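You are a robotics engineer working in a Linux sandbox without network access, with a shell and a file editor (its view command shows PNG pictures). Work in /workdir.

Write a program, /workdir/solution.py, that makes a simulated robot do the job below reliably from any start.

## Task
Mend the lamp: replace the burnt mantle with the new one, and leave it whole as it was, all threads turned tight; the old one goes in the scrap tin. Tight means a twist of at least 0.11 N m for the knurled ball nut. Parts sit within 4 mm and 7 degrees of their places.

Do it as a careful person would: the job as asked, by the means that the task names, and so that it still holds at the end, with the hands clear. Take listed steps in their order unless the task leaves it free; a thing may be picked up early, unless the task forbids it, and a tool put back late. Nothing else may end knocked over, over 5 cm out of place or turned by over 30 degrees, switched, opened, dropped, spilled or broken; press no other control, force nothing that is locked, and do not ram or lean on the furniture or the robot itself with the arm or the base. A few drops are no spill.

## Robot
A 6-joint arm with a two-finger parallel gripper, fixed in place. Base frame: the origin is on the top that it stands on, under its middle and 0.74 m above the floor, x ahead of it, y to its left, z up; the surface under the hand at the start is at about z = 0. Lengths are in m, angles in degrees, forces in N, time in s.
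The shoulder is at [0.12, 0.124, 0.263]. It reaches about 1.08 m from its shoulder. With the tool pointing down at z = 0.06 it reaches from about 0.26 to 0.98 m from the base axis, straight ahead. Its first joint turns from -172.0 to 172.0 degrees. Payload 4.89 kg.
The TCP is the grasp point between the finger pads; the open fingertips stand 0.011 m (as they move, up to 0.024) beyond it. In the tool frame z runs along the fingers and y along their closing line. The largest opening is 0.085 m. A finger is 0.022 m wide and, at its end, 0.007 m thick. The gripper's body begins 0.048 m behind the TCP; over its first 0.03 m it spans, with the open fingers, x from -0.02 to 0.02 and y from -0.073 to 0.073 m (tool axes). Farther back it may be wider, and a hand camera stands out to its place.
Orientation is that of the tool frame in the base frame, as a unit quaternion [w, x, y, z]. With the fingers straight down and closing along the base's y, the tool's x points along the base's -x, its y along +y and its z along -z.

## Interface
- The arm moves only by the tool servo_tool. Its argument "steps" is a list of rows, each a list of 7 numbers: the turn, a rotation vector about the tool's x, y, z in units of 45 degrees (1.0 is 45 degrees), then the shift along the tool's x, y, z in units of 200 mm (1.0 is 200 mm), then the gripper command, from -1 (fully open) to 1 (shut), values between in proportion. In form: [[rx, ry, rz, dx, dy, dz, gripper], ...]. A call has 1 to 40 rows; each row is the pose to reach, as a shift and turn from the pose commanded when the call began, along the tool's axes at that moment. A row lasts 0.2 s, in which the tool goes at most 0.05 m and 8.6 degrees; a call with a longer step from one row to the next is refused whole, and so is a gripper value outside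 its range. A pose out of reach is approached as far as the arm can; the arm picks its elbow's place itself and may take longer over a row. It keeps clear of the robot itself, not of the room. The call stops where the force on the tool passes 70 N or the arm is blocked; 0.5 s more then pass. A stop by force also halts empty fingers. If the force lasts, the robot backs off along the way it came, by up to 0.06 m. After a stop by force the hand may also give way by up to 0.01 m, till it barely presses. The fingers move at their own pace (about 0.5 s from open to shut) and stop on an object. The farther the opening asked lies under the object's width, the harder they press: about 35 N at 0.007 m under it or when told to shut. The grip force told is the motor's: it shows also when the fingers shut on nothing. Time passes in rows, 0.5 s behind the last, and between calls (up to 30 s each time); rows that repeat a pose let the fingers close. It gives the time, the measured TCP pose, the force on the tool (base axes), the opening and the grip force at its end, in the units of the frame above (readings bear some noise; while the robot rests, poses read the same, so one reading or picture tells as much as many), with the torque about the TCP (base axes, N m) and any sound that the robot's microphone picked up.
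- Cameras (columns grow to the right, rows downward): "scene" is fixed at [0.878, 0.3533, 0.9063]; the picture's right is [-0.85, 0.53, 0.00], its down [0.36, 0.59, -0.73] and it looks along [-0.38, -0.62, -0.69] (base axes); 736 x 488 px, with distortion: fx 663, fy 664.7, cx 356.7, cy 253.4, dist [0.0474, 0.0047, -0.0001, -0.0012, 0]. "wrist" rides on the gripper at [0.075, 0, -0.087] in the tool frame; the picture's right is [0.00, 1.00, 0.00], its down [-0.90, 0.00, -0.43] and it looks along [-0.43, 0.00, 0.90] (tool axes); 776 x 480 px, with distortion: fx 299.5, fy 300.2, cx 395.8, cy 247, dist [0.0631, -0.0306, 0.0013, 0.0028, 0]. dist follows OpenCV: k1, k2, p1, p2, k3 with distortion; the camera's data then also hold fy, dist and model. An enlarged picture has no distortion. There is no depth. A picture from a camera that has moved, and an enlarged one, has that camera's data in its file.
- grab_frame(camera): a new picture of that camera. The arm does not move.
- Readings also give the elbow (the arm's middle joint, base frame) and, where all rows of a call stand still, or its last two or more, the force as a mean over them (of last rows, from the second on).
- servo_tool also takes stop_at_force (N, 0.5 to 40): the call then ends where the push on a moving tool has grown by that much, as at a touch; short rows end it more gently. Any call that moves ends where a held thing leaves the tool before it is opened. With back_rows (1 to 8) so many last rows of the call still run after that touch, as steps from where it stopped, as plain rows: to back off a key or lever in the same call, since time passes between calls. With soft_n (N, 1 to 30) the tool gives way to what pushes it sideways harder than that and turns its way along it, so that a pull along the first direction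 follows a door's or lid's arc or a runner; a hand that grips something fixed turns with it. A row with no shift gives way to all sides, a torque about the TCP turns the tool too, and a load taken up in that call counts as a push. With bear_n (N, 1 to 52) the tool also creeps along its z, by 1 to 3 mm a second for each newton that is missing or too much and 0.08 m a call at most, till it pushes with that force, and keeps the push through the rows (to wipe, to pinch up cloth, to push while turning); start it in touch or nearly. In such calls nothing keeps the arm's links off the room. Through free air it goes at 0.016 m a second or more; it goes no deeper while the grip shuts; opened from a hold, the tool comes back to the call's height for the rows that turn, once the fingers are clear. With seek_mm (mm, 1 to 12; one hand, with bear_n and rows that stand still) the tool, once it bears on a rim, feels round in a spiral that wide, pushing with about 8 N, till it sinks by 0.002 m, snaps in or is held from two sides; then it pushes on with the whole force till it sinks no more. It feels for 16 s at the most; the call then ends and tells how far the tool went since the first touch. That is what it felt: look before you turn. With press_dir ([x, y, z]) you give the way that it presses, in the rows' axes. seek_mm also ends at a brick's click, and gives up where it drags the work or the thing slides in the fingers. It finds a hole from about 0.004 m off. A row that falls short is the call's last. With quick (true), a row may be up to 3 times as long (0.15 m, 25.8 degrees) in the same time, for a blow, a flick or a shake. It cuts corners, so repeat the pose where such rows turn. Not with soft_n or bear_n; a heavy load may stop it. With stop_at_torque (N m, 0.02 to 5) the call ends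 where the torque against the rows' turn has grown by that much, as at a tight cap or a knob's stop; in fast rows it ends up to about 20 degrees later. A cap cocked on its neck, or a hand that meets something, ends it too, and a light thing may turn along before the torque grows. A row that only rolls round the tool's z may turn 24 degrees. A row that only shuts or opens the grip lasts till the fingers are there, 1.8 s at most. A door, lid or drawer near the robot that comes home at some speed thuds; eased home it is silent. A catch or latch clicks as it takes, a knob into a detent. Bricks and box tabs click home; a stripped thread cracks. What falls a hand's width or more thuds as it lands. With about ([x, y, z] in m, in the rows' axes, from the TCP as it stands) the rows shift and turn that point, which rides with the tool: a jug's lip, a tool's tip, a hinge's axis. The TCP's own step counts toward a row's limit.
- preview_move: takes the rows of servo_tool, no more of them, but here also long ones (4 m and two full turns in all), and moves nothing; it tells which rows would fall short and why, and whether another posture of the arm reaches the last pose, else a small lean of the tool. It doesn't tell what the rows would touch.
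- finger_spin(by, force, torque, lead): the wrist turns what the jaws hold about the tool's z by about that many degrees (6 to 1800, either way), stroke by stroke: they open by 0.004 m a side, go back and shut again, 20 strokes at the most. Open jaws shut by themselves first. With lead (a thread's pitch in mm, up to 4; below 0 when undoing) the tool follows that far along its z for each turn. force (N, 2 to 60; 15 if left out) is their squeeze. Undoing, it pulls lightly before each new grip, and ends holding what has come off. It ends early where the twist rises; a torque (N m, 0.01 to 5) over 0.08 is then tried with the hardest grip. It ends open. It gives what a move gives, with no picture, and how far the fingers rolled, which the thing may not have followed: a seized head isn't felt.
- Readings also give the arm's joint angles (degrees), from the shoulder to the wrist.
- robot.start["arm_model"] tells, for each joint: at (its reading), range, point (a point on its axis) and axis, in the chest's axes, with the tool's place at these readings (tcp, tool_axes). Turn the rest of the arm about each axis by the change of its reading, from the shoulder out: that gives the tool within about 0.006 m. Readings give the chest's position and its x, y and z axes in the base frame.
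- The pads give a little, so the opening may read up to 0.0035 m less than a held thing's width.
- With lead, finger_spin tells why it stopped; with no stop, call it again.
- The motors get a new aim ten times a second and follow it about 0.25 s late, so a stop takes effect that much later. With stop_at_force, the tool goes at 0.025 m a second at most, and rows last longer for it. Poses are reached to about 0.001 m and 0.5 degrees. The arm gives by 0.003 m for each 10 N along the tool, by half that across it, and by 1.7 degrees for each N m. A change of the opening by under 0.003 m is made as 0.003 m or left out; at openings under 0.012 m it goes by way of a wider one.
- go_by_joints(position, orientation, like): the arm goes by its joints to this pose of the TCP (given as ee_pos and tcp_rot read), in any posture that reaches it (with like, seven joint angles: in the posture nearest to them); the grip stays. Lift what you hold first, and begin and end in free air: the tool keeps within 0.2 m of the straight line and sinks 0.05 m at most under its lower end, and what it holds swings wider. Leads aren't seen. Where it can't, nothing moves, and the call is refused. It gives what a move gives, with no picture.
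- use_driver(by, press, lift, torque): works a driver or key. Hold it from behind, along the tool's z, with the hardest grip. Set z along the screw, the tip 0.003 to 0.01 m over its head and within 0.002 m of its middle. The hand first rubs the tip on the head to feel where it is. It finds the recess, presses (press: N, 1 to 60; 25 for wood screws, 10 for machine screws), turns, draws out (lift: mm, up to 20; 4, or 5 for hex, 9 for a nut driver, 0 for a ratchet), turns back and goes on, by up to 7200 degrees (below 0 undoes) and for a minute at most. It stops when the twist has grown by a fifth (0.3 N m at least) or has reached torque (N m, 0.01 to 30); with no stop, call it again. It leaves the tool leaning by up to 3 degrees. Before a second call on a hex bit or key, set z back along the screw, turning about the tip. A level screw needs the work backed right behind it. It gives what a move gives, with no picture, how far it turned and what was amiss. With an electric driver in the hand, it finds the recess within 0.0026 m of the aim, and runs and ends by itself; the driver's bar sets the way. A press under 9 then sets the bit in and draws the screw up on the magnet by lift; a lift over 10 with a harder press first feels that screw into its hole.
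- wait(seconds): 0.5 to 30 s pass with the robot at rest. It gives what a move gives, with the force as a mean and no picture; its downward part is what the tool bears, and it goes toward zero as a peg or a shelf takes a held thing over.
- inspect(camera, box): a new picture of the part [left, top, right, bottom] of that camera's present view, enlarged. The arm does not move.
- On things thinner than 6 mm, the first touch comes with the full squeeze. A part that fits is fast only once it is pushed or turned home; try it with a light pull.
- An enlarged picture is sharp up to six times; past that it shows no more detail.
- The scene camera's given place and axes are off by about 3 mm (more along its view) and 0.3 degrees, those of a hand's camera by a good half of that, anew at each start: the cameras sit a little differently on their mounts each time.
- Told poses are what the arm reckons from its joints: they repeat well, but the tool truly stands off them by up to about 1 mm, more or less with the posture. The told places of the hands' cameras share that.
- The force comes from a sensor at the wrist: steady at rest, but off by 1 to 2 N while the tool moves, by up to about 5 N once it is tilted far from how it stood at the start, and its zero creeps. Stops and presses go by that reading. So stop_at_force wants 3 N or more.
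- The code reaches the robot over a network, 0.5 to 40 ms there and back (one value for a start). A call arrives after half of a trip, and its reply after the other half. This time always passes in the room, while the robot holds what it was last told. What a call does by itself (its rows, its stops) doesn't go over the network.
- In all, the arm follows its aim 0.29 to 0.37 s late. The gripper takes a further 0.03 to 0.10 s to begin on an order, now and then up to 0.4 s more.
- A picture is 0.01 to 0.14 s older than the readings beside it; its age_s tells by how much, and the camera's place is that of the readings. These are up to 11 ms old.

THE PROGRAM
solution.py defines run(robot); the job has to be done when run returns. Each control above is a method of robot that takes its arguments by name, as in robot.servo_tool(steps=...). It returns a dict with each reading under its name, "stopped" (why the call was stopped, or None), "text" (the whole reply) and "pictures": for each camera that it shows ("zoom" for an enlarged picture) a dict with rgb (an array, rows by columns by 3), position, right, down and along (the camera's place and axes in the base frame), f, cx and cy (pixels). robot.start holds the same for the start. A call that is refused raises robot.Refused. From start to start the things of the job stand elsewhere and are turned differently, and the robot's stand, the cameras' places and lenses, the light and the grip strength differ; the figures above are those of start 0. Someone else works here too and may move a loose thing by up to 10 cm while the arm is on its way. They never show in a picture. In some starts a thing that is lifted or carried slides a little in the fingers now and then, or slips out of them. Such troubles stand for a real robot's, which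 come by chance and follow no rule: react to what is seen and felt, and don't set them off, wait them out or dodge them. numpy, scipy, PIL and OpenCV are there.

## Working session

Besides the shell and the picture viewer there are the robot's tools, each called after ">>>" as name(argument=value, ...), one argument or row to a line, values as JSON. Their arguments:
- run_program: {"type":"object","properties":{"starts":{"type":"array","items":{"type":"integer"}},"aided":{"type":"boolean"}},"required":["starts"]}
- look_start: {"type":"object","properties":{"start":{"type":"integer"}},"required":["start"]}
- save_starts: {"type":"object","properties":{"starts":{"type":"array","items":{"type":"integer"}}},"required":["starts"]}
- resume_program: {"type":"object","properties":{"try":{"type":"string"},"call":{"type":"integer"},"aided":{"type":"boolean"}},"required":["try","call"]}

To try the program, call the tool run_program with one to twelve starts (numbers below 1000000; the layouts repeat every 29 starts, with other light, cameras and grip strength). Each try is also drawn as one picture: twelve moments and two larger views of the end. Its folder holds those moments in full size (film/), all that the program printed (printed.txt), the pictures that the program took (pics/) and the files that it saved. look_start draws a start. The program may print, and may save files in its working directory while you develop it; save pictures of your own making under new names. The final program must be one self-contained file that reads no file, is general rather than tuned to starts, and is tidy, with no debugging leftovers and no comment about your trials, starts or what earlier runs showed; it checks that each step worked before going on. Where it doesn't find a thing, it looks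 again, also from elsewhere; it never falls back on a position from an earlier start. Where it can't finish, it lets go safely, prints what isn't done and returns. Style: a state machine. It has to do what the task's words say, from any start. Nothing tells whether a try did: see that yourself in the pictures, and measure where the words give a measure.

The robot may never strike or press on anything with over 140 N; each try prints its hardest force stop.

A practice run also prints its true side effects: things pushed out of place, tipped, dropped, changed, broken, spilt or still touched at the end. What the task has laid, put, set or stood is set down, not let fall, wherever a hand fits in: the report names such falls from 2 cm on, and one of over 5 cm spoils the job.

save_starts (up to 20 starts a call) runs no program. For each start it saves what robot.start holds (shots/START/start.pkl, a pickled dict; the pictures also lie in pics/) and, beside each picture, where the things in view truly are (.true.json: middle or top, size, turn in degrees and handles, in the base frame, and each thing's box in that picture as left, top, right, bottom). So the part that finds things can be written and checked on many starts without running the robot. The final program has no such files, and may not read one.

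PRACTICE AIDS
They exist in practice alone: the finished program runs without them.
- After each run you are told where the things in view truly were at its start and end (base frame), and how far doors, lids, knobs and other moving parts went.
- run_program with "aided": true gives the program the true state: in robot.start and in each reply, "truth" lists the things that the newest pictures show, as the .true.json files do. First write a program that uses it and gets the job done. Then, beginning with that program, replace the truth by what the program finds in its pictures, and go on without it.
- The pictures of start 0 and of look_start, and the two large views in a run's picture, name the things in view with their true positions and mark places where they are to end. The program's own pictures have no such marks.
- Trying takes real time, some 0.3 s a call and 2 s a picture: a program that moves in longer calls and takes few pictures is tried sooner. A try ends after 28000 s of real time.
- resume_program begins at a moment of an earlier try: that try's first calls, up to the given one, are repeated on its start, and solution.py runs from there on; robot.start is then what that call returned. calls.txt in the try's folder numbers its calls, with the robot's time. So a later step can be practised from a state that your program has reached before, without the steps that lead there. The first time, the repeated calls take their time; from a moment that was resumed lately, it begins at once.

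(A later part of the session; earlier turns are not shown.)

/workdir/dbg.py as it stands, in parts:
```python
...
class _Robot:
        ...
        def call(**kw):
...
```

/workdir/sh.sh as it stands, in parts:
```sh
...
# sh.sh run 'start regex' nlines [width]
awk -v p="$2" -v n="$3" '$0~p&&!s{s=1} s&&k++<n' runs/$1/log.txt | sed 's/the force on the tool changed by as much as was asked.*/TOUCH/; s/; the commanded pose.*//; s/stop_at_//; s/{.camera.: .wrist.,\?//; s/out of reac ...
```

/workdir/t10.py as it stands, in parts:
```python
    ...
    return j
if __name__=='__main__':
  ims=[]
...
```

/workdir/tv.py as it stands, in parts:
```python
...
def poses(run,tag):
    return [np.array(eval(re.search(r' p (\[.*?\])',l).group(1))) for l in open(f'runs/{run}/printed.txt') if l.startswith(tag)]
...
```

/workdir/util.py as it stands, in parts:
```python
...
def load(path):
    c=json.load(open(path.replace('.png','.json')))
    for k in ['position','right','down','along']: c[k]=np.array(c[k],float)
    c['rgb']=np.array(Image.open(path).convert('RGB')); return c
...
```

View /workdir/runs/012_start5/film.png

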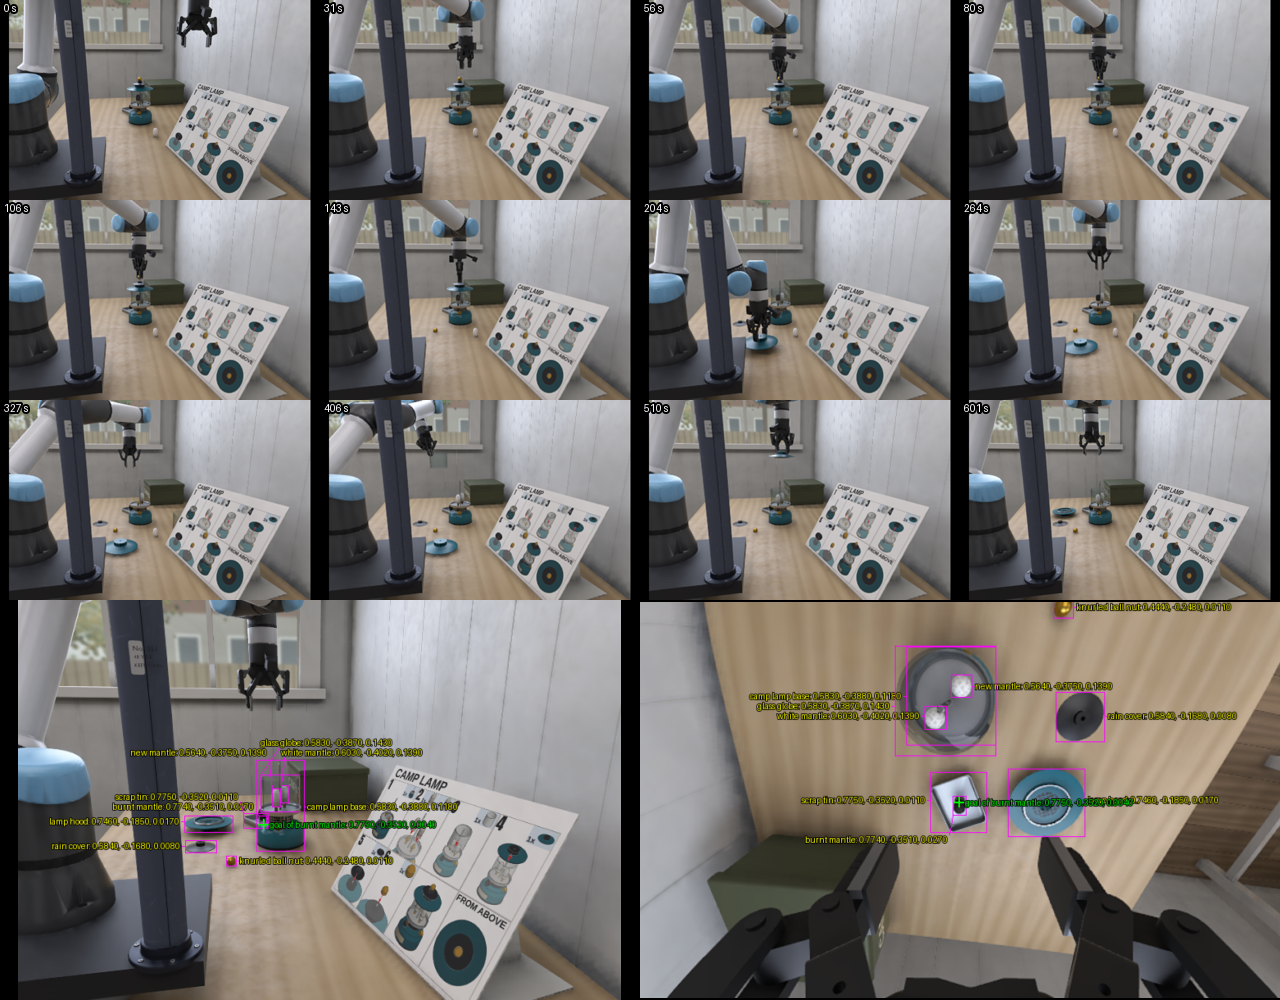

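```bash
cd /workdir && for s in 5 4 12 21; do echo "--- $s"; awk '/ t [0-9.]+ n /{for(i=1;i<=NF;i++){if($i=="t")t=$(i+1); if($i=="w"){w=$(i+1);g=$(i+2)}}} /^== (pick|seat|park)/{print} /^ hold/{print "   t",t,"w",w,g,$0} /^!!/{print}' runs/012_start$s/log.txt | sed 's/centre.*//' | awk '/pick (globe|new|burnt)/{s=1} s' | cut -c1-150 | head -64; done
```

```text
--- 5
== pick globe call 104 t 219.2 wall 360
== park globe call 112 t 235.1 wall 377
== pick burnt mantle call 125 t 264.7 wall 420
   t 295.6 w 0.0224 17.4  hold burnt mantle True off nominal [-0.9, -0.2, -0.6] lean [-1.4, 0.6] 
   t 309.3 w 0.0224 17.1  hold burnt mantle True off nominal [-0.9, 0.1, -0.6] lean [-1.4, 0.2] 
== pick new mantle call 161 t 340.0 wall 534
== seat new mantle call 168 t 352.7 wall 548
   t 356.7 w 0.0227 17.9  hold new mantle True off nominal [0.2, 0.3, -0.6] lean [-1.3, -0.2] 
== pick globe call 189 t 381.6 wall 591
== seat globe call 197 t 401.5 wall 608
   t 405.7 w 0.0056 22.2  hold globe True off nominal [-1.3, 0.2, 0.9] lean [0.1, 0.6] 
== pick hood call 219 t 441.4 wall 691
!!  Setback('the jaws did not close on the hood')
== pick hood call 241 t 484.1 wall 737
== seat hood call 248 t 497.0 wall 751
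   t 500.8 w 0.0525 22.3  hold hood True off nominal [0.6, 0.2, -0.0] lean [0.1, -0.1] 
   t 503.8 w 0.0525 22.0  hold hood True off nominal [0.5, 0.1, -0.1] lean [0.1, -0.1] 
   t 507.1 w 0.0525 22.3  hold hood True off nominal [0.5, 0.0, -0.1] lean [0.1, 0.1] 
   t 514.5 w 0.0525 21.8  hold hood True off nominal [0.3, 0.4, -0.2] lean [0.4, -0.5] 
   t 522.2 w 0.0525 22.5  hold hood True off nominal [0.6, 0.3, -0.1] lean [0.0, -0.2] 
   t 526.2 w 0.0525 21.9  hold hood True off nominal [0.7, 0.3, -0.1] lean [-0.1, -0.3] 
   t 530.5 w 0.0525 22.2  hold hood True off nominal [0.7, -0.0, -0.1] lean [0.1, 0.2] 
   t 534.5 w 0.0525 21.8  hold hood True off nominal [0.5, 0.2, -0.1] lean [0.2, -0.3] 
!!  Setback('the lamp is nowhere to be seen')
== park hood call 278 t 534.5 wall 848
== pick hood call 292 t 571.4 wall 902
== seat hood call 299 t 583.6 wall 917
   t 587.6 w 0.0511 22.5  hold hood True off nominal [0.5, 0.1, -5.0] lean [-0.9, 0.2] 
   t 591.7 w 0.0511 22.6  hold hood True off nominal [0.6, 0.3, -5.1] lean [-1.0, -0.2] 
   t 594.9 w 0.0511 23.2  hold hood True off nominal [0.5, 0.3, -9.6] lean [-0.8, -0.0] 
!!  Setback('it left the fingers')
!!  Setback('the arm has no room to get at it')
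!!  Setback('the arm has no room to get at it')
!!  Setback('the arm has no room to get at it')
!!  Setback('the arm has no room to get at it')
!!  Setback('the arm has no room to get at it')
!!  Setback('the arm has no room to get at it')
!!  Setback('the arm has no room to get at it')
!!  Setback('the arm has no room to get at it')
!!  Setback('the arm has no room to get at it')
--- 4
== pick globe call 106 t 231.7 wall 380
== park globe call 116 t 248.5 wall 400
!!  Setback('the arm fell short of its aim')
== park globe call 117 t 250.2 wall 403
!!  Setback('the arm fell short of its aim')
== park globe call 118 t 251.4 wall 404
== pick burnt mantle call 131 t 283.6 wall 449
   t 318.9 w 0.0222 19.5  hold burnt mantle True off nominal [0.3, 0.2, 0.2] lean [0.0, -0.3] 
== pick new mantle call 162 t 348.7 wall 538
== seat new mantle call 170 t 367.1 wall 560
   t 370.7 w 0.0226 19.4  hold new mantle True off nominal [0.4, 0.2, -0.3] lean [-0.1, 0.2] 
== pick new mantle call 187 t 392.1 wall 599
== seat new mantle call 195 t 408.9 wall 614
   t 411.2 w 0.0222 19.6  hold new mantle True off nominal [-0.2, 0.2, -3.9] lean [-3.2, -0.1] 
== pick globe call 216 t 437.1 wall 685
== seat globe call 224 t 457.0 wall 704
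   t 462.2 w 0.0051 19.4  hold globe False off nominal [0.1, 0.2, 0.5] lean [-0.1, 0.0] 
!!  Setback('it does not go down to its seat')
== park globe call 298 t 548.7 wall 864
== pick globe call 316 t 579.8 wall 919
== seat globe call 323 t 598.4 wall 939
   t 603.6 w 0.0055 19.9  hold globe True off nominal [-2.1, 0.1, 0.2] lean [0.4, 0.1] 
== pick hood call 345 t 640.5 wall 1002
== seat hood call 353 t 654.7 wall 1018
   t 658.9 w 0.0538 20.7  hold hood True off nominal [-0.8, 0.3, -0.3] lean [0.5, -0.5] 
   t 667.3 w 0.0534 20.5  hold hood True off nominal [-0.7, 0.1, -0.9] lean [0.2, -0.2] 
   t 676.1 w 0.0534 19.6  hold hood True off nominal [-0.4, 0.4, -1.5] lean [0.4, -0.5] 
   t 679.3 w 0.0534 20.0  hold hood True off nominal [-0.5, 0.1, -1.6] lean [0.5, -0.3] 
   t 682.5 w 0.0534 19.8  hold hood True off nominal [-0.1, 0.1, -1.6] lean [0.2, -0.2] 
   t 688.1 w 0.0526 18.3  hold hood True off nominal [0.1, 0.1, -1.9] lean [-0.2, -0.4] 
   t 694.1 w 0.0526 19.2  hold hood True off nominal [-0.2, 0.1, -2.0] lean [0.2, -0.4] 
   t 704.3 w 0.0519 17.2  hold hood True off nominal [-0.5, 0.1, -2.2] lean [0.7, -0.4] 
!!  Setback('the lamp is nowhere to be seen')
== park hood call 384 t 704.3 wall 1114
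== pick hood call 398 t 742.0 wall 1165
== seat hood call 405 t 754.0 wall 1178
   t 758.6 w 0.0511 20.9  hold hood True off nominal [0.7, 0.4, -9.7] lean [0.3, -0.3] 
   t 768.2 w 0.0511 20.6  hold hood True off nominal [0.7, -0.1, -9.7] lean [0.1, 0.1] 
   t 776.9 w 0.0511 20.5  hold hood True off nominal [1.2, 0.3, -9.7] lean [-0.3, -0.2] 
   t 779.9 w 0.0511 21.2  hold hood True off nominal [0.9, 0.1, -9.7] lean [-0.1, -0.2] 
   t 783.2 w 0.0511 20.7  hold hood True off nominal [1.2, 0.3, -9.7] lean [-0.3, -0.2] 
   t 788.8 w 0.0511 20.6  hold hood True off nominal [0.9, 0.2, -9.7] lean [-0.1, -0.2] 
   t 795.1 w 0.0511 20.7  hold hood True off nominal [0.7, 0.1, -9.7] lean [0.2, -0.1] 
   t 805.3 w 0.0511 20.3  hold hood True off nominal [1.0, -0.0, -9.7] lean [0.0, 0.1] 
!!  Setback('the lamp is nowhere to be seen')
== park hood call 437 t 805.3 wall 1273
== pick hood call 451 t 843.3 wall 1312
== seat hood call 458 t 856.0 wall 1323
   t 860.2 w 0.0515 20.7  hold hood True off nominal [-0.5, 0.1, -0.1] lean [-0.3, 0.1] 
   t 868.7 w 0.0515 20.3  hold hood True off nominal [-0.6, -0.0, -0.1] lean [-0.3, 0.1] 
   t 877.4 w 0.0511 20.4  hold hood True off nominal [-0.4, 0.3, -5.4] lean [-0.5, -0.2] 
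   t 881.5 w 0.0511 21.0  hold hood True off nominal [-0.7, -0.1, -5.4] lean [-0.2, 0.1] 
   t 884.6 w 0.0511 20.7  hold hood True off nominal [-0.7, 0.0, -5.4] lean [-0.0, 0.1] 
   t 890.2 w 0.0511 21.0  hold hood True off nominal [-0.4, -0.2, -5.4] lean [-0.5, 0.2] 
   t 896.2 w 0.0511 20.9  hold hood True off nominal [-0.3, 0.1, -5.4] lean [-0.5, -0.1] 
   t 906.5 w 0.0511 20.7  hold hood True off nominal [-0.6, 0.1, -9.3] lean [-0.1, -0.0] 
!!  Setback('the lamp is nowhere to be seen')
== park hood call 491 t 907.8 wall 1438
== pick hood call 505 t 945.0 wall 1488
== seat hood call 512 t 956.9 wall 1501
!!  Setback('it left the fingers')
== pick hood call 524 t 973.8 wall 1525
== seat hood call 531 t 985.8 wall 1537
   t 988.6 w 0.0534 21.0  hold hood True off nominal [0.2, 0.5, -0.3] lean [0.3, -0.5] 
--- 12
== pick globe call 107 t 239.4 wall 419
== park globe call 115 t 255.7 wall 438
== pick burnt mantle call 128 t 285.4 wall 482
   t 320.7 w 0.0224 16.5  hold burnt mantle True off nominal [-0.3, 0.1, 0.0] lean [-0.0, -0.2] 
== pick new mantle call 160 t 355.5 wall 580
== seat new mantle call 167 t 368.5 wall 595
   t 371.5 w 0.0224 16.3  hold new mantle True off nominal [-0.0, 0.3, -0.6] lean [-1.5, 0.0] 
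== pick globe call 188 t 396.9 wall 643
== seat globe call 196 t 417.2 wall 664
   t 420.7 w 0.006 41.2  hold globe True off nominal [0.0, 0.1, 1.2] lean [-0.3, 0.7] 
== pick hood call 218 t 457.3 wall 755
== seat hood call 226 t 471.8 wall 773
   t 475.1 w 0.0524 42.4  hold hood True off nominal [1.0, 0.4, -1.1] lean [-0.4, -0.0] 
   t 478.2 w 0.0524 42.2  hold hood True off nominal [0.9, 0.3, -1.2] lean [-0.4, -0.0] 
   t 481.7 w 0.0524 42.9  hold hood True off nominal [0.9, 0.5, -1.1] lean [-0.3, -0.2] 
   t 489.3 w 0.0524 42.2  hold hood True off nominal [0.7, 0.2, -1.2] lean [-0.3, 0.2] 
   t 497.2 w 0.0524 41.8  hold hood True off nominal [0.7, 0.4, -1.2] lean [-0.0, -0.0] 
   t 501.4 w 0.0524 42.2  hold hood True off nominal [0.7, 0.4, -1.2] lean [-0.0, -0.1] 
   t 505.8 w 0.0524 42.7  hold hood True off nominal [0.7, 0.4, -1.2] lean [0.1, 0.0] 
   t 509.9 w 0.0524 42.2  hold hood True off nominal [0.9, 0.3, -1.3] lean [-0.3, 0.1] 
   t 514.4 w 0.0524 42.5  hold hood True off nominal [0.9, 0.6, -1.2] lean [-0.3, -0.2] 
!!  Setback('the lamp is nowhere to be seen')
== park hood call 260 t 514.4 wall 882
== pick hood call 274 t 552.4 wall 937
== seat hood call 281 t 565.4 wall 956
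   t 569.4 w 0.0517 42.3  hold hood True off nominal [-0.6, 0.3, -0.4] lean [0.1, 0.1] 
   t 572.5 w 0.0517 42.7  hold hood True off nominal [-0.6, 0.3, -0.4] lean [0.1, 0.0] 
   t 575.9 w 0.0517 42.0  hold hood True off nominal [-0.4, 0.3, -0.4] lean [-0.1, 0.0] 
!!  Setback("something is in the hand's way")
== park hood call 296 t 582.6 wall 993
== pick hood call 310 t 619.5 wall 1050
== seat hood call 317 t 631.9 wall 1067
   t 634.9 w 0.0517 43.3  hold hood True off nominal [-0.1, 0.4, -0.9] lean [-0.3, -0.1] 
!!  Setback("something is in the hand's way")
== park hood call 325 t 642.0 wall 1086
== pick hood call 339 t 679.5 wall 1135
== seat hood call 346 t 692.5 wall 1151
   t 696.2 w 0.0512 42.9  hold hood True off nominal [-0.3, 0.6, 0.2] lean [0.5, -0.5] 
   t 699.6 w 0.0512 42.2  hold hood True off nominal [-0.4, 0.4, 0.1] lean [0.5, -0.2] 
   t 703.2 w 0.0512 43.0  hold hood True off nominal [-0.2, 0.7, 0.1] lean [0.2, -0.5] 
   t 709.1 w 0.0512 42.5  hold hood True off nominal [-0.2, 0.4, 0.1] lean [0.1, -0.2] 
   t 715.4 w 0.0512 42.0  hold hood True off nominal [-0.2, 0.5, 0.1] lean [0.3, -0.2] 
   t 718.9 w 0.0512 42.8  hold hood True off nominal [-0.1, 0.5, 0.1] lean [0.1, -0.3] 
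   t 722.7 w 0.0512 43.3  hold hood True off nominal [-0.2, 0.4, 0.1] lean [0.3, -0.2] 
   t 727.4 w 0.0512 43.0  hold hood True off nominal [-0.1, 0.4, 0.1] lean [0.1, -0.2] 
   t 732.4 w 0.0512 42.3  hold hood True off nominal [-0.3, 0.4, 0.1] lean [0.4, -0.1] 
!!  Setback("something is in the hand's way")
== park hood call 382 t 738.9 wall 1264
== pick hood call 396 t 776.2 wall 1307
== seat hood call 403 t 788.5 wall 1320
   t 792.0 w 0.0512 42.6  hold hood True off nominal [-0.0, 0.5, -0.8] lean [-0.2, -0.1] 
!!  Setback("something is in the hand's way")
== park hood call 411 t 799.1 wall 1334
== pick hood call 425 t 837.1 wall 1374
== seat hood call 432 t 850.1 wall 1386
   t 855.4 w 0.0512 43.1  hold hood True off nominal [0.3, 0.3, 0.4] lean [0.4, -0.0] 
   t 859.0 w 0.0512 42.5  hold hood True off nominal [0.2, 0.4, 0.4] lean [0.6, -0.1] 
   t 863.0 w 0.0512 42.6  hold hood True off nominal [0.5, 0.4, 0.4] lean [0.2, 0.0] 
!!  Setback("something is in the hand's way")
--- 21
== pick globe call 105 t 227.5 wall 396
== park globe call 113 t 243.3 wall 413
!!  Setback('it is nowhere to be seen')
== pick burnt mantle call 143 t 305.4 wall 506
   t 341.1 w 0.0224 19.6  hold burnt mantle True off nominal [0.4, 0.2, -0.9] lean [-1.4, 0.1] 
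== pick new mantle call 173 t 370.9 wall 600
== seat new mantle call 181 t 388.9 wall 621
   t 392.1 w 0.0228 19.8  hold new mantle True off nominal [0.9, 0.4, -0.5] lean [-1.7, -0.3] 
!!  Setback('the bare peg is not to be seen')
== park new mantle call 185 t 392.1 wall 629
== pick new mantle call 200 t 429.1 wall 698
== seat new mantle call 208 t 447.4 wall 725
   t 450.4 w 0.0224 19.1  hold new mantle True off nominal [0.1, 0.1, -0.6] lean [-1.8, 0.2] 
!!  Setback('the bare peg is not to be seen')
== park new mantle call 212 t 450.4 wall 736
== pick new mantle call 227 t 487.6 wall 789
== seat new mantle call 235 t 505.9 wall 814
   t 508.9 w 0.0224 19.9  hold new mantle True off nominal [0.1, 0.4, 0.0] lean [-1.4, -0.2] 
!!  Setback('the bare peg is not to be seen')
== park new mantle call 239 t 508.9 wall 824
== pick new mantle call 254 t 545.8 wall 881
== seat new mantle call 262 t 564.0 wall 905
   t 567.0 w 0.0224 19.9  hold new mantle True off nominal [1.0, 0.3, 0.2] lean [-1.9, -0.1] 
== pick globe call 283 t 592.6 wall 958
== seat globe call 291 t 612.4 wall 977
!!  Setback('the arm fell short of its aim')
== park globe call 293 t 613.5 wall 980
== pick globe call 307 t 642.0 wall 1026
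!!  Setback("something is in the hand's way")
== pick globe call 322 t 664.9 wall 1065
== seat globe call 329 t 683.4 wall 1083
   t 686.8 w 0.0056 20.2  hold globe True off nominal [-0.9, 0.3, 0.1] lean [0.2, 0.8] 
== pick hood call 351 t 722.9 wall 1140
== seat hood call 359 t 736.9 wall 1157
   t 741.5 w 0.0532 19.7  hold hood True off nominal [0.2, 0.3, -1.4] lean [0.0, 0.1] 
!!  Setback("something is in the hand's way")
== park hood call 367 t 748.2 wall 1180
== pick hood call 381 t 784.7 wall 1224
== seat hood call 388 t 797.2 wall 1236
   t 800.2 w 0.052 18.7  hold hood True off nominal [0.1, 0.1, -0.9] lean [-0.3, 0.5] 
!!  Setback("something is in the hand's way")
== park hood call 396 t 806.9 wall 1251
== pick hood call 410 t 843.9 wall 1293
== seat hood call 417 t 856.4 wall 1310
   t 861.2 w 0.0512 20.4  hold hood True off nominal [0.6, 0.1, -0.2] lean [-0.2, 0.3] 
== pick rain cover call 439 t 894.7 wall 1356
== seat rain cover call 447 t 907.7 wall 1367
   t 911.9 w 0.024 20.7  hold rain cover True off nominal [-0.3, 0.2, -0.3] lean [0.1, -0.1] 
== pick ball nut call 469 t 942.5 wall 1426
== seat ball nut call 477 t 955.5 wall 1438
   t 960.4 w 0.0228 20.6  hold ball nut True off nominal [-0.1, 0.3, -0.7] lean [0.2, -0.1] 
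```

```bash
cd /workdir && cat > pic.py <<'E'
import sys,pickle,glob,os
# pic.py run call... -> file names of the pictures taken at these calls
def pic(run,call):
    P=pickle.load(open(f'/workdir/runs/{run}/poses.pkl','rb')); fs=sorted((f for f in glob.glob(f'/workdir/runs/{run}/pics/*.png') if not os.path.basename(f).startswith('000')),key=lambda f:int(os.path.basename(f).split('_')[0]))
    k=[p['call'] for p in P].index(call); return fs[k],P[k]
if __name__=='__main__':
    for a in sys.argv[1:]:
        r,c=a.split(':'); print(pic(r,int(c))[0].replace('/workdir/',''))
E
grep -B8 "bare peg" runs/012_start21/log.txt | grep "inspect\|peg" | cut -c1-100; grep -B40 "LOCATE\|it is nowhere" runs/012_start21/log.txt | grep -v "^   #" | cut -c1-130 | tail -32;  grep -A12 "== seat globe" runs/012_start4/log.txt | grep -v "^   #"| cut -c1-180 | head; grep -A14 "== seat hood" runs/012_start21/log.txt | grep -v "^   #"| cut -c1-180 | head -20
```

```text
  #185 inspect {'camera': 'wrist', 'box': [110, 24, 679, 375]} wall 629
  match peg [(0.42, 0.62)]
 peg False [-3.7, -23.7, 0.0] -98.8 deg
!!  Setback('the bare peg is not to be seen')
  #212 inspect {'camera': 'wrist', 'box': [112, 23, 679, 374]} wall 736
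  match peg [(0.45, 0.62)]
 peg False [-3.7, -23.7, 0.0] -98.8 deg
!!  Setback('the bare peg is not to be seen')
  #239 inspect {'camera': 'wrist', 'box': [111, 24, 678, 375]} wall 824
  match peg [(0.46, 0.75)]
 peg False [-3.7, -23.7, 0.0] -98.8 deg
!!  Setback('the bare peg is not to be seen')
  #123 grab_frame {'camera': 'wrist'} wall 453
  match globe [(0.55, 1.0), (0.63, 1.0), (0.46, 1.0), (0.54, 1.0)]
== next_order globe call 123 t 269.6 wall 453
== locate burnt mantle call 123 t 269.6 wall 453
  #126 inspect {'camera': 'wrist', 'box': [220, 46, 569, 261]} wall 460
  match lamp [(0.13, 0.0), (0.13, 0.0), (0.11, 0.0), (0.18, 0.0)]
  match lamp [(0.97, 1.0), (0.44, 1.0), (0.43, 1.0), (0.39, 1.0)]
 lamp True [334.3, 719.4, 0.0] ('T', [0.334, 0.719, 0.118], -100.0, 0, [0.0, 0.236])
  match burnt mantle [(0.31, 0.72)]
 peg False None None
 on lamp burnt mantle None ('T', [0.33, 0.696, 0.139], -100.0, 0, [0.116, 0.161])
  #129 grab_frame {'camera': 'wrist'} wall 465
  match burnt mantle [(0.65, 0.75)]
  #133 grab_frame {'camera': 'wrist'} wall 477
  match burnt mantle [(0.8, 0.93), (0.66, 0.53)]
  #136 grab_frame {'camera': 'wrist'} wall 487
  match burnt mantle [(0.71, 0.93)]
  #139 grab_frame {'camera': 'wrist'} wall 497
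  match burnt mantle [(0.61, 0.93)]
 on table burnt mantle None ('T', [0.33, 0.696, 0.139], -100.0, 0, [0.116, 0.161])
!!  Setback('it is nowhere to be seen')
== seat globe call 224 t 457.0 wall 704
 stance globe 238 wanted 268 room 0.070
  #228 inspect {'camera': 'wrist', 'box': [0, 25, 698, 457]} wall 716
  match globe [(0.43, 1.0), (0.51, 1.0)]
 hold globe False off nominal [0.1, 0.2, 0.5] lean [-0.1, 0.0] centre [506.2, -569.9, 330.0] ('T', [0.51, -0.563, 0.328], 85.0, 7, [0.274, 0.381])
  match lamp [(0.38, 0.0), (0.34, 0.0), (0.27, 0.0), (0.34, 0.0)]
  match lamp [(0.56, 1.0), (0.84, 1.0), (0.59, 1.0), (0.56, 1.0)]
 lamp True [717.5, -409.4, 0.0] ('T', [0.717, -0.411, 0.118], 121.0, 0, [0.0, 0.236])
 stance globe 238 wanted 268 room 0.070
--
== seat hood call 359 t 736.9 wall 1157
 stance hood 130 wanted 130 room 0.070
  #363 inspect {'camera': 'wrist', 'box': [46, 0, 744, 432]} wall 1171
 hold hood True off nominal [0.2, 0.3, -1.4] lean [0.0, 0.1] centre [266.3, 800.4, 300.9] ('T', [0.266, 0.801, 0.301], -94.0, 0, [0.284, 0.317])
  match lamp [(0.28, 0.0), (0.36, 0.0), (0.36, 0.0), (0.32, 0.0)]
  match lamp [(0.54, 1.0), (0.55, 1.0), (0.81, 1.0), (0.4, 1.0)]
 lamp True [334.6, 720.5, 0.0] ('T', [0.334, 0.719, 0.118], -100.0, 0, [0.0, 0.236])
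 stance hood 130 wanted 130 room 0.070
!!  Setback("something is in the hand's way")
== recover hood call 366 t 746.7 wall 1178
--
== seat hood call 388 t 797.2 wall 1236
 stance hood 160 wanted 130 room 0.070
  #392 inspect {'camera': 'wrist', 'box': [46, 0, 744, 432]} wall 1243
 hold hood True off nominal [0.1, 0.1, -0.9] lean [-0.3, 0.5] centre [236.2, 755.8, 301.2] ('T', [0.236, 0.756, 0.301], -59.0, 1, [0.284, 0.318])
  match lamp [(0.29, 0.0), (0.24, 0.0), (0.23, 0.0), (0.26, 0.0)]
  match lamp [(0.5, 1.0), (0.5, 1.0), (0.55, 1.0), (0.84, 1.0)]
 lamp True [333.8, 720.5, 0.0] ('T', [0.334, 0.719, 0.118], -100.0, 0, [0.0, 0.236])
 stance hood 160 wanted 130 room 0.070
!!  Setback("something is in the hand's way")
```

```bash
cd /workdir && cat src/1_head.py src/2_parts.py src/3_vision.py
```

```text
"""Mend the camp lamp: take it apart, exchange the burnt mantle, and put it together again.

The job is a state machine (see Job). Each state looks for its part with the hand camera,
moves it under force guard and checks the outcome; a state that fails is entered anew.
Lengths are in m, angles in degrees, forces in N, places in the base frame.
"""
from dataclasses import dataclass
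from enum import Enum, auto
from functools import cached_property

import cv2
import numpy as np
from scipy import ndimage
from scipy.optimize import least_squares
from scipy.spatial import cKDTree
from scipy.spatial.transform import Rotation

UP = np.array([0.0, 0.0, 1.0])
RING = np.array([[np.cos(a), np.sin(a), 0.0] for a in np.radians(np.arange(0, 360, 5))])


class Setback(Exception):
    """A step did not work out; its state may be tried again."""


def at_height(place, z):
    return np.array([place[0], place[1], z], float)


def bearing(degrees):
    return np.array([np.cos(np.radians(degrees)), np.sin(np.radians(degrees)), 0.0])


def angle_of(vector):
    return float(np.degrees(np.arctan2(vector[1], vector[0])))


def wrap(degrees):
    return (degrees + 180.0) % 360.0 - 180.0


def apart(a, b):
    """Level distance between places."""
    return np.linalg.norm(np.asarray(a)[..., :2] - np.asarray(b)[..., :2], axis=-1)


def turn(rotation_vector):
    return Rotation.from_rotvec(rotation_vector).as_matrix()


def facing(heading):
    """Upright axes with x along heading."""
    return turn(UP * np.radians(heading))


def tool_axes(heading, tilt=0.0):
    """Tool axes with the camera looking along heading and the fingers swung that way by tilt."""
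    return facing(heading) @ turn([0.0, np.radians(180.0 - tilt), 0.0])


def tip_reach(opening):
    """How far the fingertips stand beyond the TCP at this opening."""
    link = 0.057
    return 0.024 - link + np.sqrt(link ** 2 - (opening / 2 - 0.005) ** 2)


def profile(*rings_mm):
    """The rings (radius, height) of a turned body, given in mm."""
    return np.array(rings_mm, float) / 1000.0


# ---------------------------------------------------------------- the things of the job

@dataclass(frozen=True, eq=False)
class Thing:
    name: str
    colour: str         # name of its mask in Colours
    outlines: tuple     # profiles whose outlines show from above; heights count from the foot
    radius: float
    height: float

    @property
    def core(self):
        """Points that show in its colour."""
        return np.concatenate([RING[::9] * 0.8 * r + UP * z for r, z in self.outlines[0][1:]])


@dataclass(frozen=True, eq=False)
class Part(Thing):
    seat: float         # height of its foot on the lamp
    entry: float        # height of its foot where it meets what guides it there
    grip: tuple         # place of the TCP from its foot: ahead, to the left, up
    width: float        # what the jaws read on it
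    opening: float      # opening with which the jaws pass it
    tilt: float = 0.0   # swing of the hand that keeps it off the lamp's rod
    squeeze: float = 0.0    # opening asked for to hold it

    def grip_place(self, foot, heading):
        return foot + facing(heading) @ self.grip


MANTLE = profile((11.4, 0), (11.4, 14), (11.7, 24), (11.4, 34), (8.2, 42.5), (5.2, 45))
BALL = profile((9, 0), (9, 2), (11.4, 4.5), (11.5, 14), (8.4, 19.3), (4, 21.3))
BRIM = profile((72, 7), (72, 9))

NUT = Part("ball nut", "gold", (BALL,), 0.0115, 0.0213,
           seat=0.2305, entry=0.236, grip=(0, 0, 0.0265), width=0.0228, opening=0.036)
COVER = Part("rain cover", "grey", (profile((40, 0), (40, 1.5)), profile((12, 16.5))), 0.040, 0.0165,
             seat=0.214, entry=0.236, grip=(0, 0, 0.0325), width=0.024, opening=0.040)
HOOD = Part("hood", "teal", (BRIM, profile((27, 33))), 0.072, 0.033,
            seat=0.181, entry=0.208, grip=(0, 0, 0.0405), width=0.0535, opening=0.070)
GLOBE = Part("globe", "clear", (profile((51, 89.9), (51, 90)), profile((47.5, 90))), 0.051, 0.090,
             seat=0.098, entry=0.106, grip=(0.005, 0.049, 0.092), width=0.005, opening=0.020, tilt=-35)
BURNT, NEW = (Part(name, colour, (MANTLE,), 0.0115, 0.045, seat=0.116, entry=0.128, grip=(0, 0, 0.034),
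                   width=0.0224, opening=0.036, tilt=12, squeeze=0.020)
              for name, colour in (("burnt mantle", "black"), ("new mantle", "pale")))

TIN = Thing("scrap tin", "grey", (profile((50, 0), (50, 15), (30, 15), (10, 15)),), 0.065, 0.022)
CLOSED_LAMP = Thing("lamp", "teal", (BRIM + [0, HOOD.seat],), 0.072, 0.252)
OPEN_LAMP = Thing("lamp", "grey", (profile((56.5, 98), (57.5, 106)), profile((54.5, 106))), 0.066, 0.236)
PEG = Thing("peg", "gold", (profile((9.5, 114), (9.5, 116)), profile((3, 128))), 0.0095, 0.128)
LAMP_BULK = profile((66, 20), (66, 50), (62, 80), (58, 106), (36, 135), (36, 160), (3, 190), (3, 215), (3, 236))
ROD_TIP = (profile((2, 236)),)
PEG_OUT = 0.0245
PITCH = 0.001
TIN_FLOOR = 0.004


# ---------------------------------------------------------------- seeing

CAMERA_PLACE = np.array([0.0752, 0.0, -0.0877])
CAMERA_AXES = turn([0.0, np.radians(-25.5), 0.0]) @ np.array([[0, -1, 0], [1, 0, 0], [0, 0, 1]])
WOOD = np.array([165.0, 135.0, 100.0])


class View:
    """A picture with its camera; for the hand camera also with the tool's pose and opening."""

    def __init__(self, picture, tcp=None, opening=None, mount=np.zeros(6)):
        self.rgb = cv2.GaussianBlur(picture["rgb"].astype(np.float32), (0, 0), 0.8)
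        self.focal = np.array([picture["f"], picture.get("fy", picture["f"])])
        self.middle = np.array([picture["cx"], picture["cy"]])
        self.dist = np.array(picture.get("dist", np.zeros(5)), float)
        self.place = np.array(picture["position"], float)
        self.axes = np.stack([picture["right"], picture["down"], picture["along"]], axis=1)
        self.hidden = np.zeros(self.rgb.shape[:2], np.uint8)
        if tcp is not None:
            self.tcp, self.tool = np.array(tcp, float), self.axes @ CAMERA_AXES.T
            self.remount(mount)
            self.hide_fingers(opening)

    def remount(self, mount):
        """Apply the camera's shift and turn on its mount, given in the tool's axes."""
        self.place = self.tcp + self.tool @ (CAMERA_PLACE + mount[:3])
        self.axes = self.tool @ turn(mount[3:]) @ CAMERA_AXES

    def hide_fingers(self, opening):
        inner, tip = opening / 2 - 0.0005, tip_reach(opening)
        slices = [(0.012, inner, inner + 0.010, tip),
                  (0.013, inner, inner + 0.019, tip - 0.030),
                  (0.017, inner, inner + 0.040, tip - 0.047),
                  (0.022, 0.0, 0.076, -0.070)]
        for side in (-1, 1):
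            for pair in zip(slices, slices[1:]):
                corners = [(x, side * y, z) for half, near, far, z in pair
                           for x in (-half, half) for y in (near, far)]
                self.hide(self.tcp + np.array(corners) @ self.tool.T)

    def hide(self, points, margin=1):
        hull = cv2.convexHull(self.project(points).astype(np.int32))
        cv2.fillConvexPoly(self.hidden, hull, 1)
        cv2.polylines(self.hidden, [hull], True, 1, 2 * margin)

    @cached_property
    def colours(self):
        return Colours(self.rgb)

    def project(self, points):
        local = (np.asarray(points) - self.place) @ self.axes
        depth = np.maximum(local[..., 2], 1e-6)
        x, y = local[..., 0] / depth, local[..., 1] / depth
        k1, k2, p1, p2, _ = self.dist
        r2 = np.minimum(x * x + y * y, 2.8)
        scale = 1 + k1 * r2 + k2 * r2 * r2
        bent = [x * scale + 2 * p1 * x * y + p2 * (r2 + 2 * x * x),
                y * scale + 2 * p2 * x * y + p1 * (r2 + 2 * y * y)]
        return np.clip(np.stack(bent, axis=-1) * self.focal + self.middle, -5000, 5000)

    def cast(self, pixels, z):
        """Where the rays through these pixels meet the level z."""
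        flat = (np.asarray(pixels, float).reshape(-1, 1, 2) - self.middle) / self.focal
        flat = cv2.undistortPoints(flat, np.eye(3), self.dist).reshape(-1, 2)
        rays = np.column_stack([flat, np.ones(len(flat))]) @ self.axes.T
        return self.place + rays * ((z - self.place[2]) / np.minimum(rays[:, 2:], -1e-3))

    def sees(self, pixels):
        rows, columns = self.hidden.shape
        inside = ((pixels >= 2) & (pixels <= [columns - 3, rows - 3])).all(axis=-1)
        return inside & (self.pick(self.hidden, pixels) == 0)

    @staticmethod
    def pick(image, pixels):
        column = np.clip(np.rint(pixels[..., 0]).astype(int), 0, image.shape[1] - 1)
        row = np.clip(np.rint(pixels[..., 1]).astype(int), 0, image.shape[0] - 1)
        return image[row, column]

    def share(self, colour, points):
        """The share of the visible ones of these points (last axis but one) that have this colour."""
        pixels = self.project(points)
        seen = self.sees(pixels)
        hits = (self.pick(getattr(self.colours, colour), pixels) & seen).sum(axis=-1)
        return hits / np.maximum(seen.sum(axis=-1), 0.3 * seen.shape[-1])

    def pixels_per_m(self, point):
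        return self.focal[0] / max((point - self.place) @ self.axes[:, 2], 0.02)


class Colours:
    """Masks of a view's pixels by colour, judged against the wood that shows in it."""

    def __init__(self, rgb):
        rgb = cv2.GaussianBlur(rgb, (0, 0), 0.8) + 4.0
        red, green, blue = np.moveaxis(rgb, -1, 0)
        woody = (red > 1.25 * blue) & (red < 2.3 * blue) & (red > 1.06 * green) & (green > 60)
        wood = np.median(rgb[woody], axis=0) if woody.mean() > 0.03 else WOOD
        warmth = np.log(red / blue) / np.log(wood[0] / wood[2])
        greenness = np.log(green / red * wood[0] / wood[1])
        self.light = green / wood[1]
        self.teal = (green > 1.25 * red) & (blue > 1.25 * red)
        self.gold = (warmth > 1.9) & (greenness < 0.08)
        self.wood = (warmth > 0.55) & (greenness < 0.12) & (self.light > 0.4) & ~self.gold
        self.grey = ~(self.teal | self.gold | self.wood)
        self.black = self.grey & (self.light < 0.4)
        self.pale = self.grey & (self.light > 0.6)
        self.clear = ~self.teal


@dataclass
class Match:
    place: np.ndarray       # of the thing's foot
    axes: np.ndarray
    support: float          # share of its visible outline that lies on edges
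    points: np.ndarray      # those outline points, in its own frame
    normals: np.ndarray
    edges: np.ndarray       # the pixels of their edges


def trace(view, rings, place, axes, count):
    """Points round the outline of a turned body, in its own frame, and the normals in the view."""
    points = np.concatenate([RING * radius + UP * z for radius, z in rings])
    pixels = view.project(place + points @ axes.T)
    loop = cv2.convexHull(pixels.astype(np.float32), returnPoints=False)[:, 0]
    loop = np.append(loop, loop[0])
    sides = np.diff(pixels[loop], axis=0)
    lengths = np.linalg.norm(sides, axis=1) + 1e-9
    ends = np.cumsum(lengths)
    along = (np.arange(count) + 0.5) / count * ends[-1]
    k = np.searchsorted(ends, along)
    back = ((ends[k] - along) / lengths[k])[:, None]
    normals = sides[k][:, ::-1] * [1, -1] / lengths[k, None]
    return points[loop[k]] * back + points[loop[k + 1]] * (1 - back), normals


def trace_all(view, outlines, place, axes, count):
    traces = [trace(view, rings, place, axes, count) for rings in outlines]
    return np.concatenate([t[0] for t in traces]), np.concatenate([t[1] for t in traces])


def find_edges(view, pixels, normals, reach):
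    """The offset along each normal of the best edge within reach pixels, and its strength."""
    offsets = np.arange(-reach - 1.5, reach + 1.6, 0.5)
    line = (pixels[:, None] + offsets[None, :, None] * normals[:, None]).astype(np.float32)
    along = normals[:, None, ::-1].astype(np.float32) * np.float32([1.5, -1.5])
    colour = sum(cv2.remap(view.rgb, line + k * along, None, cv2.INTER_LINEAR) for k in (-1, 0, 1))
    slope = np.linalg.norm(colour[:, 4:] - colour[:, :-4], axis=-1) / 6
    offsets = offsets[2:-2]
    peak = np.zeros_like(slope)
    inner = slope[:, 1:-1]
    peak[:, 1:-1] = inner * ((inner >= slope[:, :-2]) & (inner >= slope[:, 2:]))
    best = np.argmax(np.sqrt(peak) * np.exp(-0.5 * (offsets / reach) ** 2), axis=1)
    best, rows = np.clip(best, 1, len(offsets) - 2), np.arange(len(best))
    before, here, after = (slope[rows, best + k] for k in (-1, 0, 1))
    fine = 0.25 * (after - before) / np.maximum(2 * here - before - after, 1e-3)
    return offsets[best] + np.clip(fine, -0.5, 0.5), peak[rows, best]


def fit(view, outlines, place, axes=np.eye(3), reach=0.003, shift=(0.01, 0.01, 0.0003), lean=(0, 0)):
    """Lay a turned body's outlines on the view's edges, starting within reach of its place.

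    shift (along its axes) and lean (about its x and y) tell how far it may be from that pose.
    """
    spread = np.array([*shift, *np.radians(lean)])
    pose = np.zeros(5)
    scale = view.pixels_per_m(place + axes[:, 2] * outlines[0][-1][1])
    tight = max(1.5, 0.0005 * scale)

    def posed(pose):
        values = pose * spread
        return place + axes @ values[:3], axes @ turn([values[3], values[4], 0.0])

    def pixels_of(points, pose):
        foot, frame = posed(pose)
        return view.project(foot + points @ frame.T)

    for span in np.geomspace(max(reach * scale, 2 * tight), 1.5 * tight, 6):
        points, normals = trace_all(view, outlines, *posed(pose), 120)
        pixels = pixels_of(points, pose)
        offsets, strength = find_edges(view, pixels, normals, span)
        visible = view.sees(pixels)
        found = visible & (strength > 1.5)
        edges = pixels + normals * offsets[:, None]
        slopes = np.stack([((pixels_of(points, pose + 1e-3 * step) - pixels) * normals).sum(1) / 1e-3
                           for step in np.eye(5)], axis=1)
        change = np.zeros(5)
        for _ in range(8):
            miss = offsets - slopes @ change
            weight = found / (1 + (miss / (0.25 * span)) ** 2) ** 2 / tight ** 2
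            change = np.linalg.solve(slopes.T @ (slopes * weight[:, None]) + np.eye(5),
                                     slopes.T @ (weight * offsets) - pose)
        pose = pose + change
    good = found & (np.abs(offsets - slopes @ change) < 0.8 * tight)
    support = good.sum() / max(visible.sum(), 0.3 * len(visible))
    return Match(*posed(pose), support, points[good], normals[good], edges[good])


def grid_round(centre, span, step):
    ticks = np.arange(-span, span + step / 2, step)
    x, y = np.meshgrid(ticks, ticks, indexing="ij")
    return np.asarray(centre) + np.stack([x, y, np.zeros_like(x)], axis=-1)


def peaks(places, scores, count, gap):
    """The places of the highest scores, at least gap apart."""
    places, scores, best = places.reshape(-1, 3), scores.ravel().copy(), []
    while len(best) < count and scores.max() > 0:
        best.append(places[np.argmax(scores)])
        scores[apart(places, best[-1]) < gap] = 0
    return best


def ring_guesses(view, thing, centre, span):
    """Places within span of centre at which the rings of a wide thing lie on edges."""
    step, votes = 0.001, 0.0
    for radius, z in (rings[-1] for rings in thing.outlines):
        size = int(round(radius / step)) + 3
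        pixels = view.project(grid_round(centre + UP * z, span + size * step, step))
        level = cv2.remap(view.rgb, pixels.astype(np.float32), None, cv2.INTER_LINEAR)
        level = cv2.GaussianBlur(level, (0, 0), 0.8)
        dx, dy = np.gradient(level, axis=(0, 1))
        swirl = ((dx + 1j * dy) ** 2).sum(axis=-1)
        swirl = swirl / (np.abs(swirl) + 6.0) * view.sees(pixels)
        x, y = np.mgrid[-size:size + 1, -size:size + 1]
        band = np.exp(-0.5 * ((np.hypot(x, y) - radius / step) / 0.8) ** 2)
        kernel = band / band.sum() * np.exp(2j * np.arctan2(y, x))
        vote = sum(cv2.filter2D(side(swirl).astype(np.float32), -1, side(kernel))
                   for side in (np.real, np.imag))
        votes = votes + vote[size:-size, size:-size]
    return peaks(grid_round(centre, span, step), votes, 4, 0.004)


def colour_guesses(views, thing, centre, span):
    """Places within span of centre at which a patch of the thing's colour shows amid the table."""
    places = grid_round(centre, span, max(span / 120, 0.0015))
    feet, scores = places[..., None, :], 0.0
    surround = RING[::6] * (thing.radius + 0.022) + UP * thing.height / 2
    for view in views:
        patch = view.share(thing.colour, feet + thing.core)
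        amid = 1 - view.share(thing.colour, feet + surround)
        scores = scores + patch * amid * (0.5 + 0.5 * view.share("wood", feet + surround))
        scores = scores - 0.5 * view.share("wood", feet + thing.core)
    scores = ndimage.gaussian_filter(scores, thing.radius / 6 / apart(places[0, 0], places[0, 1]))
    return peaks(places, scores - 0.3, 3, 2 * thing.radius)


def best_match(view, thing, matches, least=0.6):
    """The best of those matches that have both the thing's outline and its colour, or None."""
    sound = [match for match in matches if match.support > least
             and view.share(thing.colour, match.place + thing.core @ match.axes.T) > 0.5]
    return max(sound, key=lambda match: match.support, default=None)


def spot(view, thing, centre, span, rough=False):
    """The place of an upright thing within span of centre, or None; rough allows for a poor view."""
    if thing is TIN:
        return next(iter(colour_guesses([view], thing, centre, span)), None)
    if thing.radius > 0.03:
        guesses, reach = ring_guesses(view, thing, centre, span), 0.0012
    else:
        guesses, reach = colour_guesses([view], thing, centre, span), 0.003
    shift = (0.01, 0.01, 0.004 if rough else 0.0003)
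    matches = [fit(view, thing.outlines, guess, reach=reach, shift=shift) for guess in guesses]
    match = best_match(view, thing, matches, 0.5 if rough else 0.6)
    return match and at_height(match.place, centre[2])


def lamp_likeness(view, places):
    """How well the colours of a whole lamp show at these places, from 0 to 1."""
    places, ring = places[..., None, :], RING[::6]
    hood = view.share("teal", places + ring * 0.062 + UP * 0.190)
    cover = view.share("grey", places + ring * 0.028 + UP * 0.219)
    nut = view.share("gold", places + ring[::2] * 0.006 + UP * 0.243)
    tank = view.share("teal", places + ring * 0.050 + UP * 0.030)
    beside = view.share("teal", places + ring * 0.100 + UP * 0.215)
    return (2 * hood + cover + nut + tank - beside) / 5


def calibrate(groups):
    """The camera's shift and turn on its mount, from groups of (view, match) of one standing thing."""
    spread = np.array([0.002] * 3 + [np.radians(0.25)] * 3)

    def misses(values):
        mount, parts = values[:6] * spread, [values[:6]]
        for group, offset in zip(groups, values[6:].reshape(-1, 3)):
            foot = at_height(group[0][1].place, 0.0) + offset * [0.003, 0.003, 0.0004]
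            parts.append(offset)
            for view, match in group:
                view.remount(mount)
                pixels = view.project(foot + match.points)
                parts.append(((pixels - match.edges) * match.normals).sum(axis=1))
        return np.concatenate(parts)

    solution = least_squares(misses, np.zeros(6 + 3 * len(groups)), loss="soft_l1", f_scale=2.0)
    misses(solution.x)
    return solution.x[:6] * spread
```

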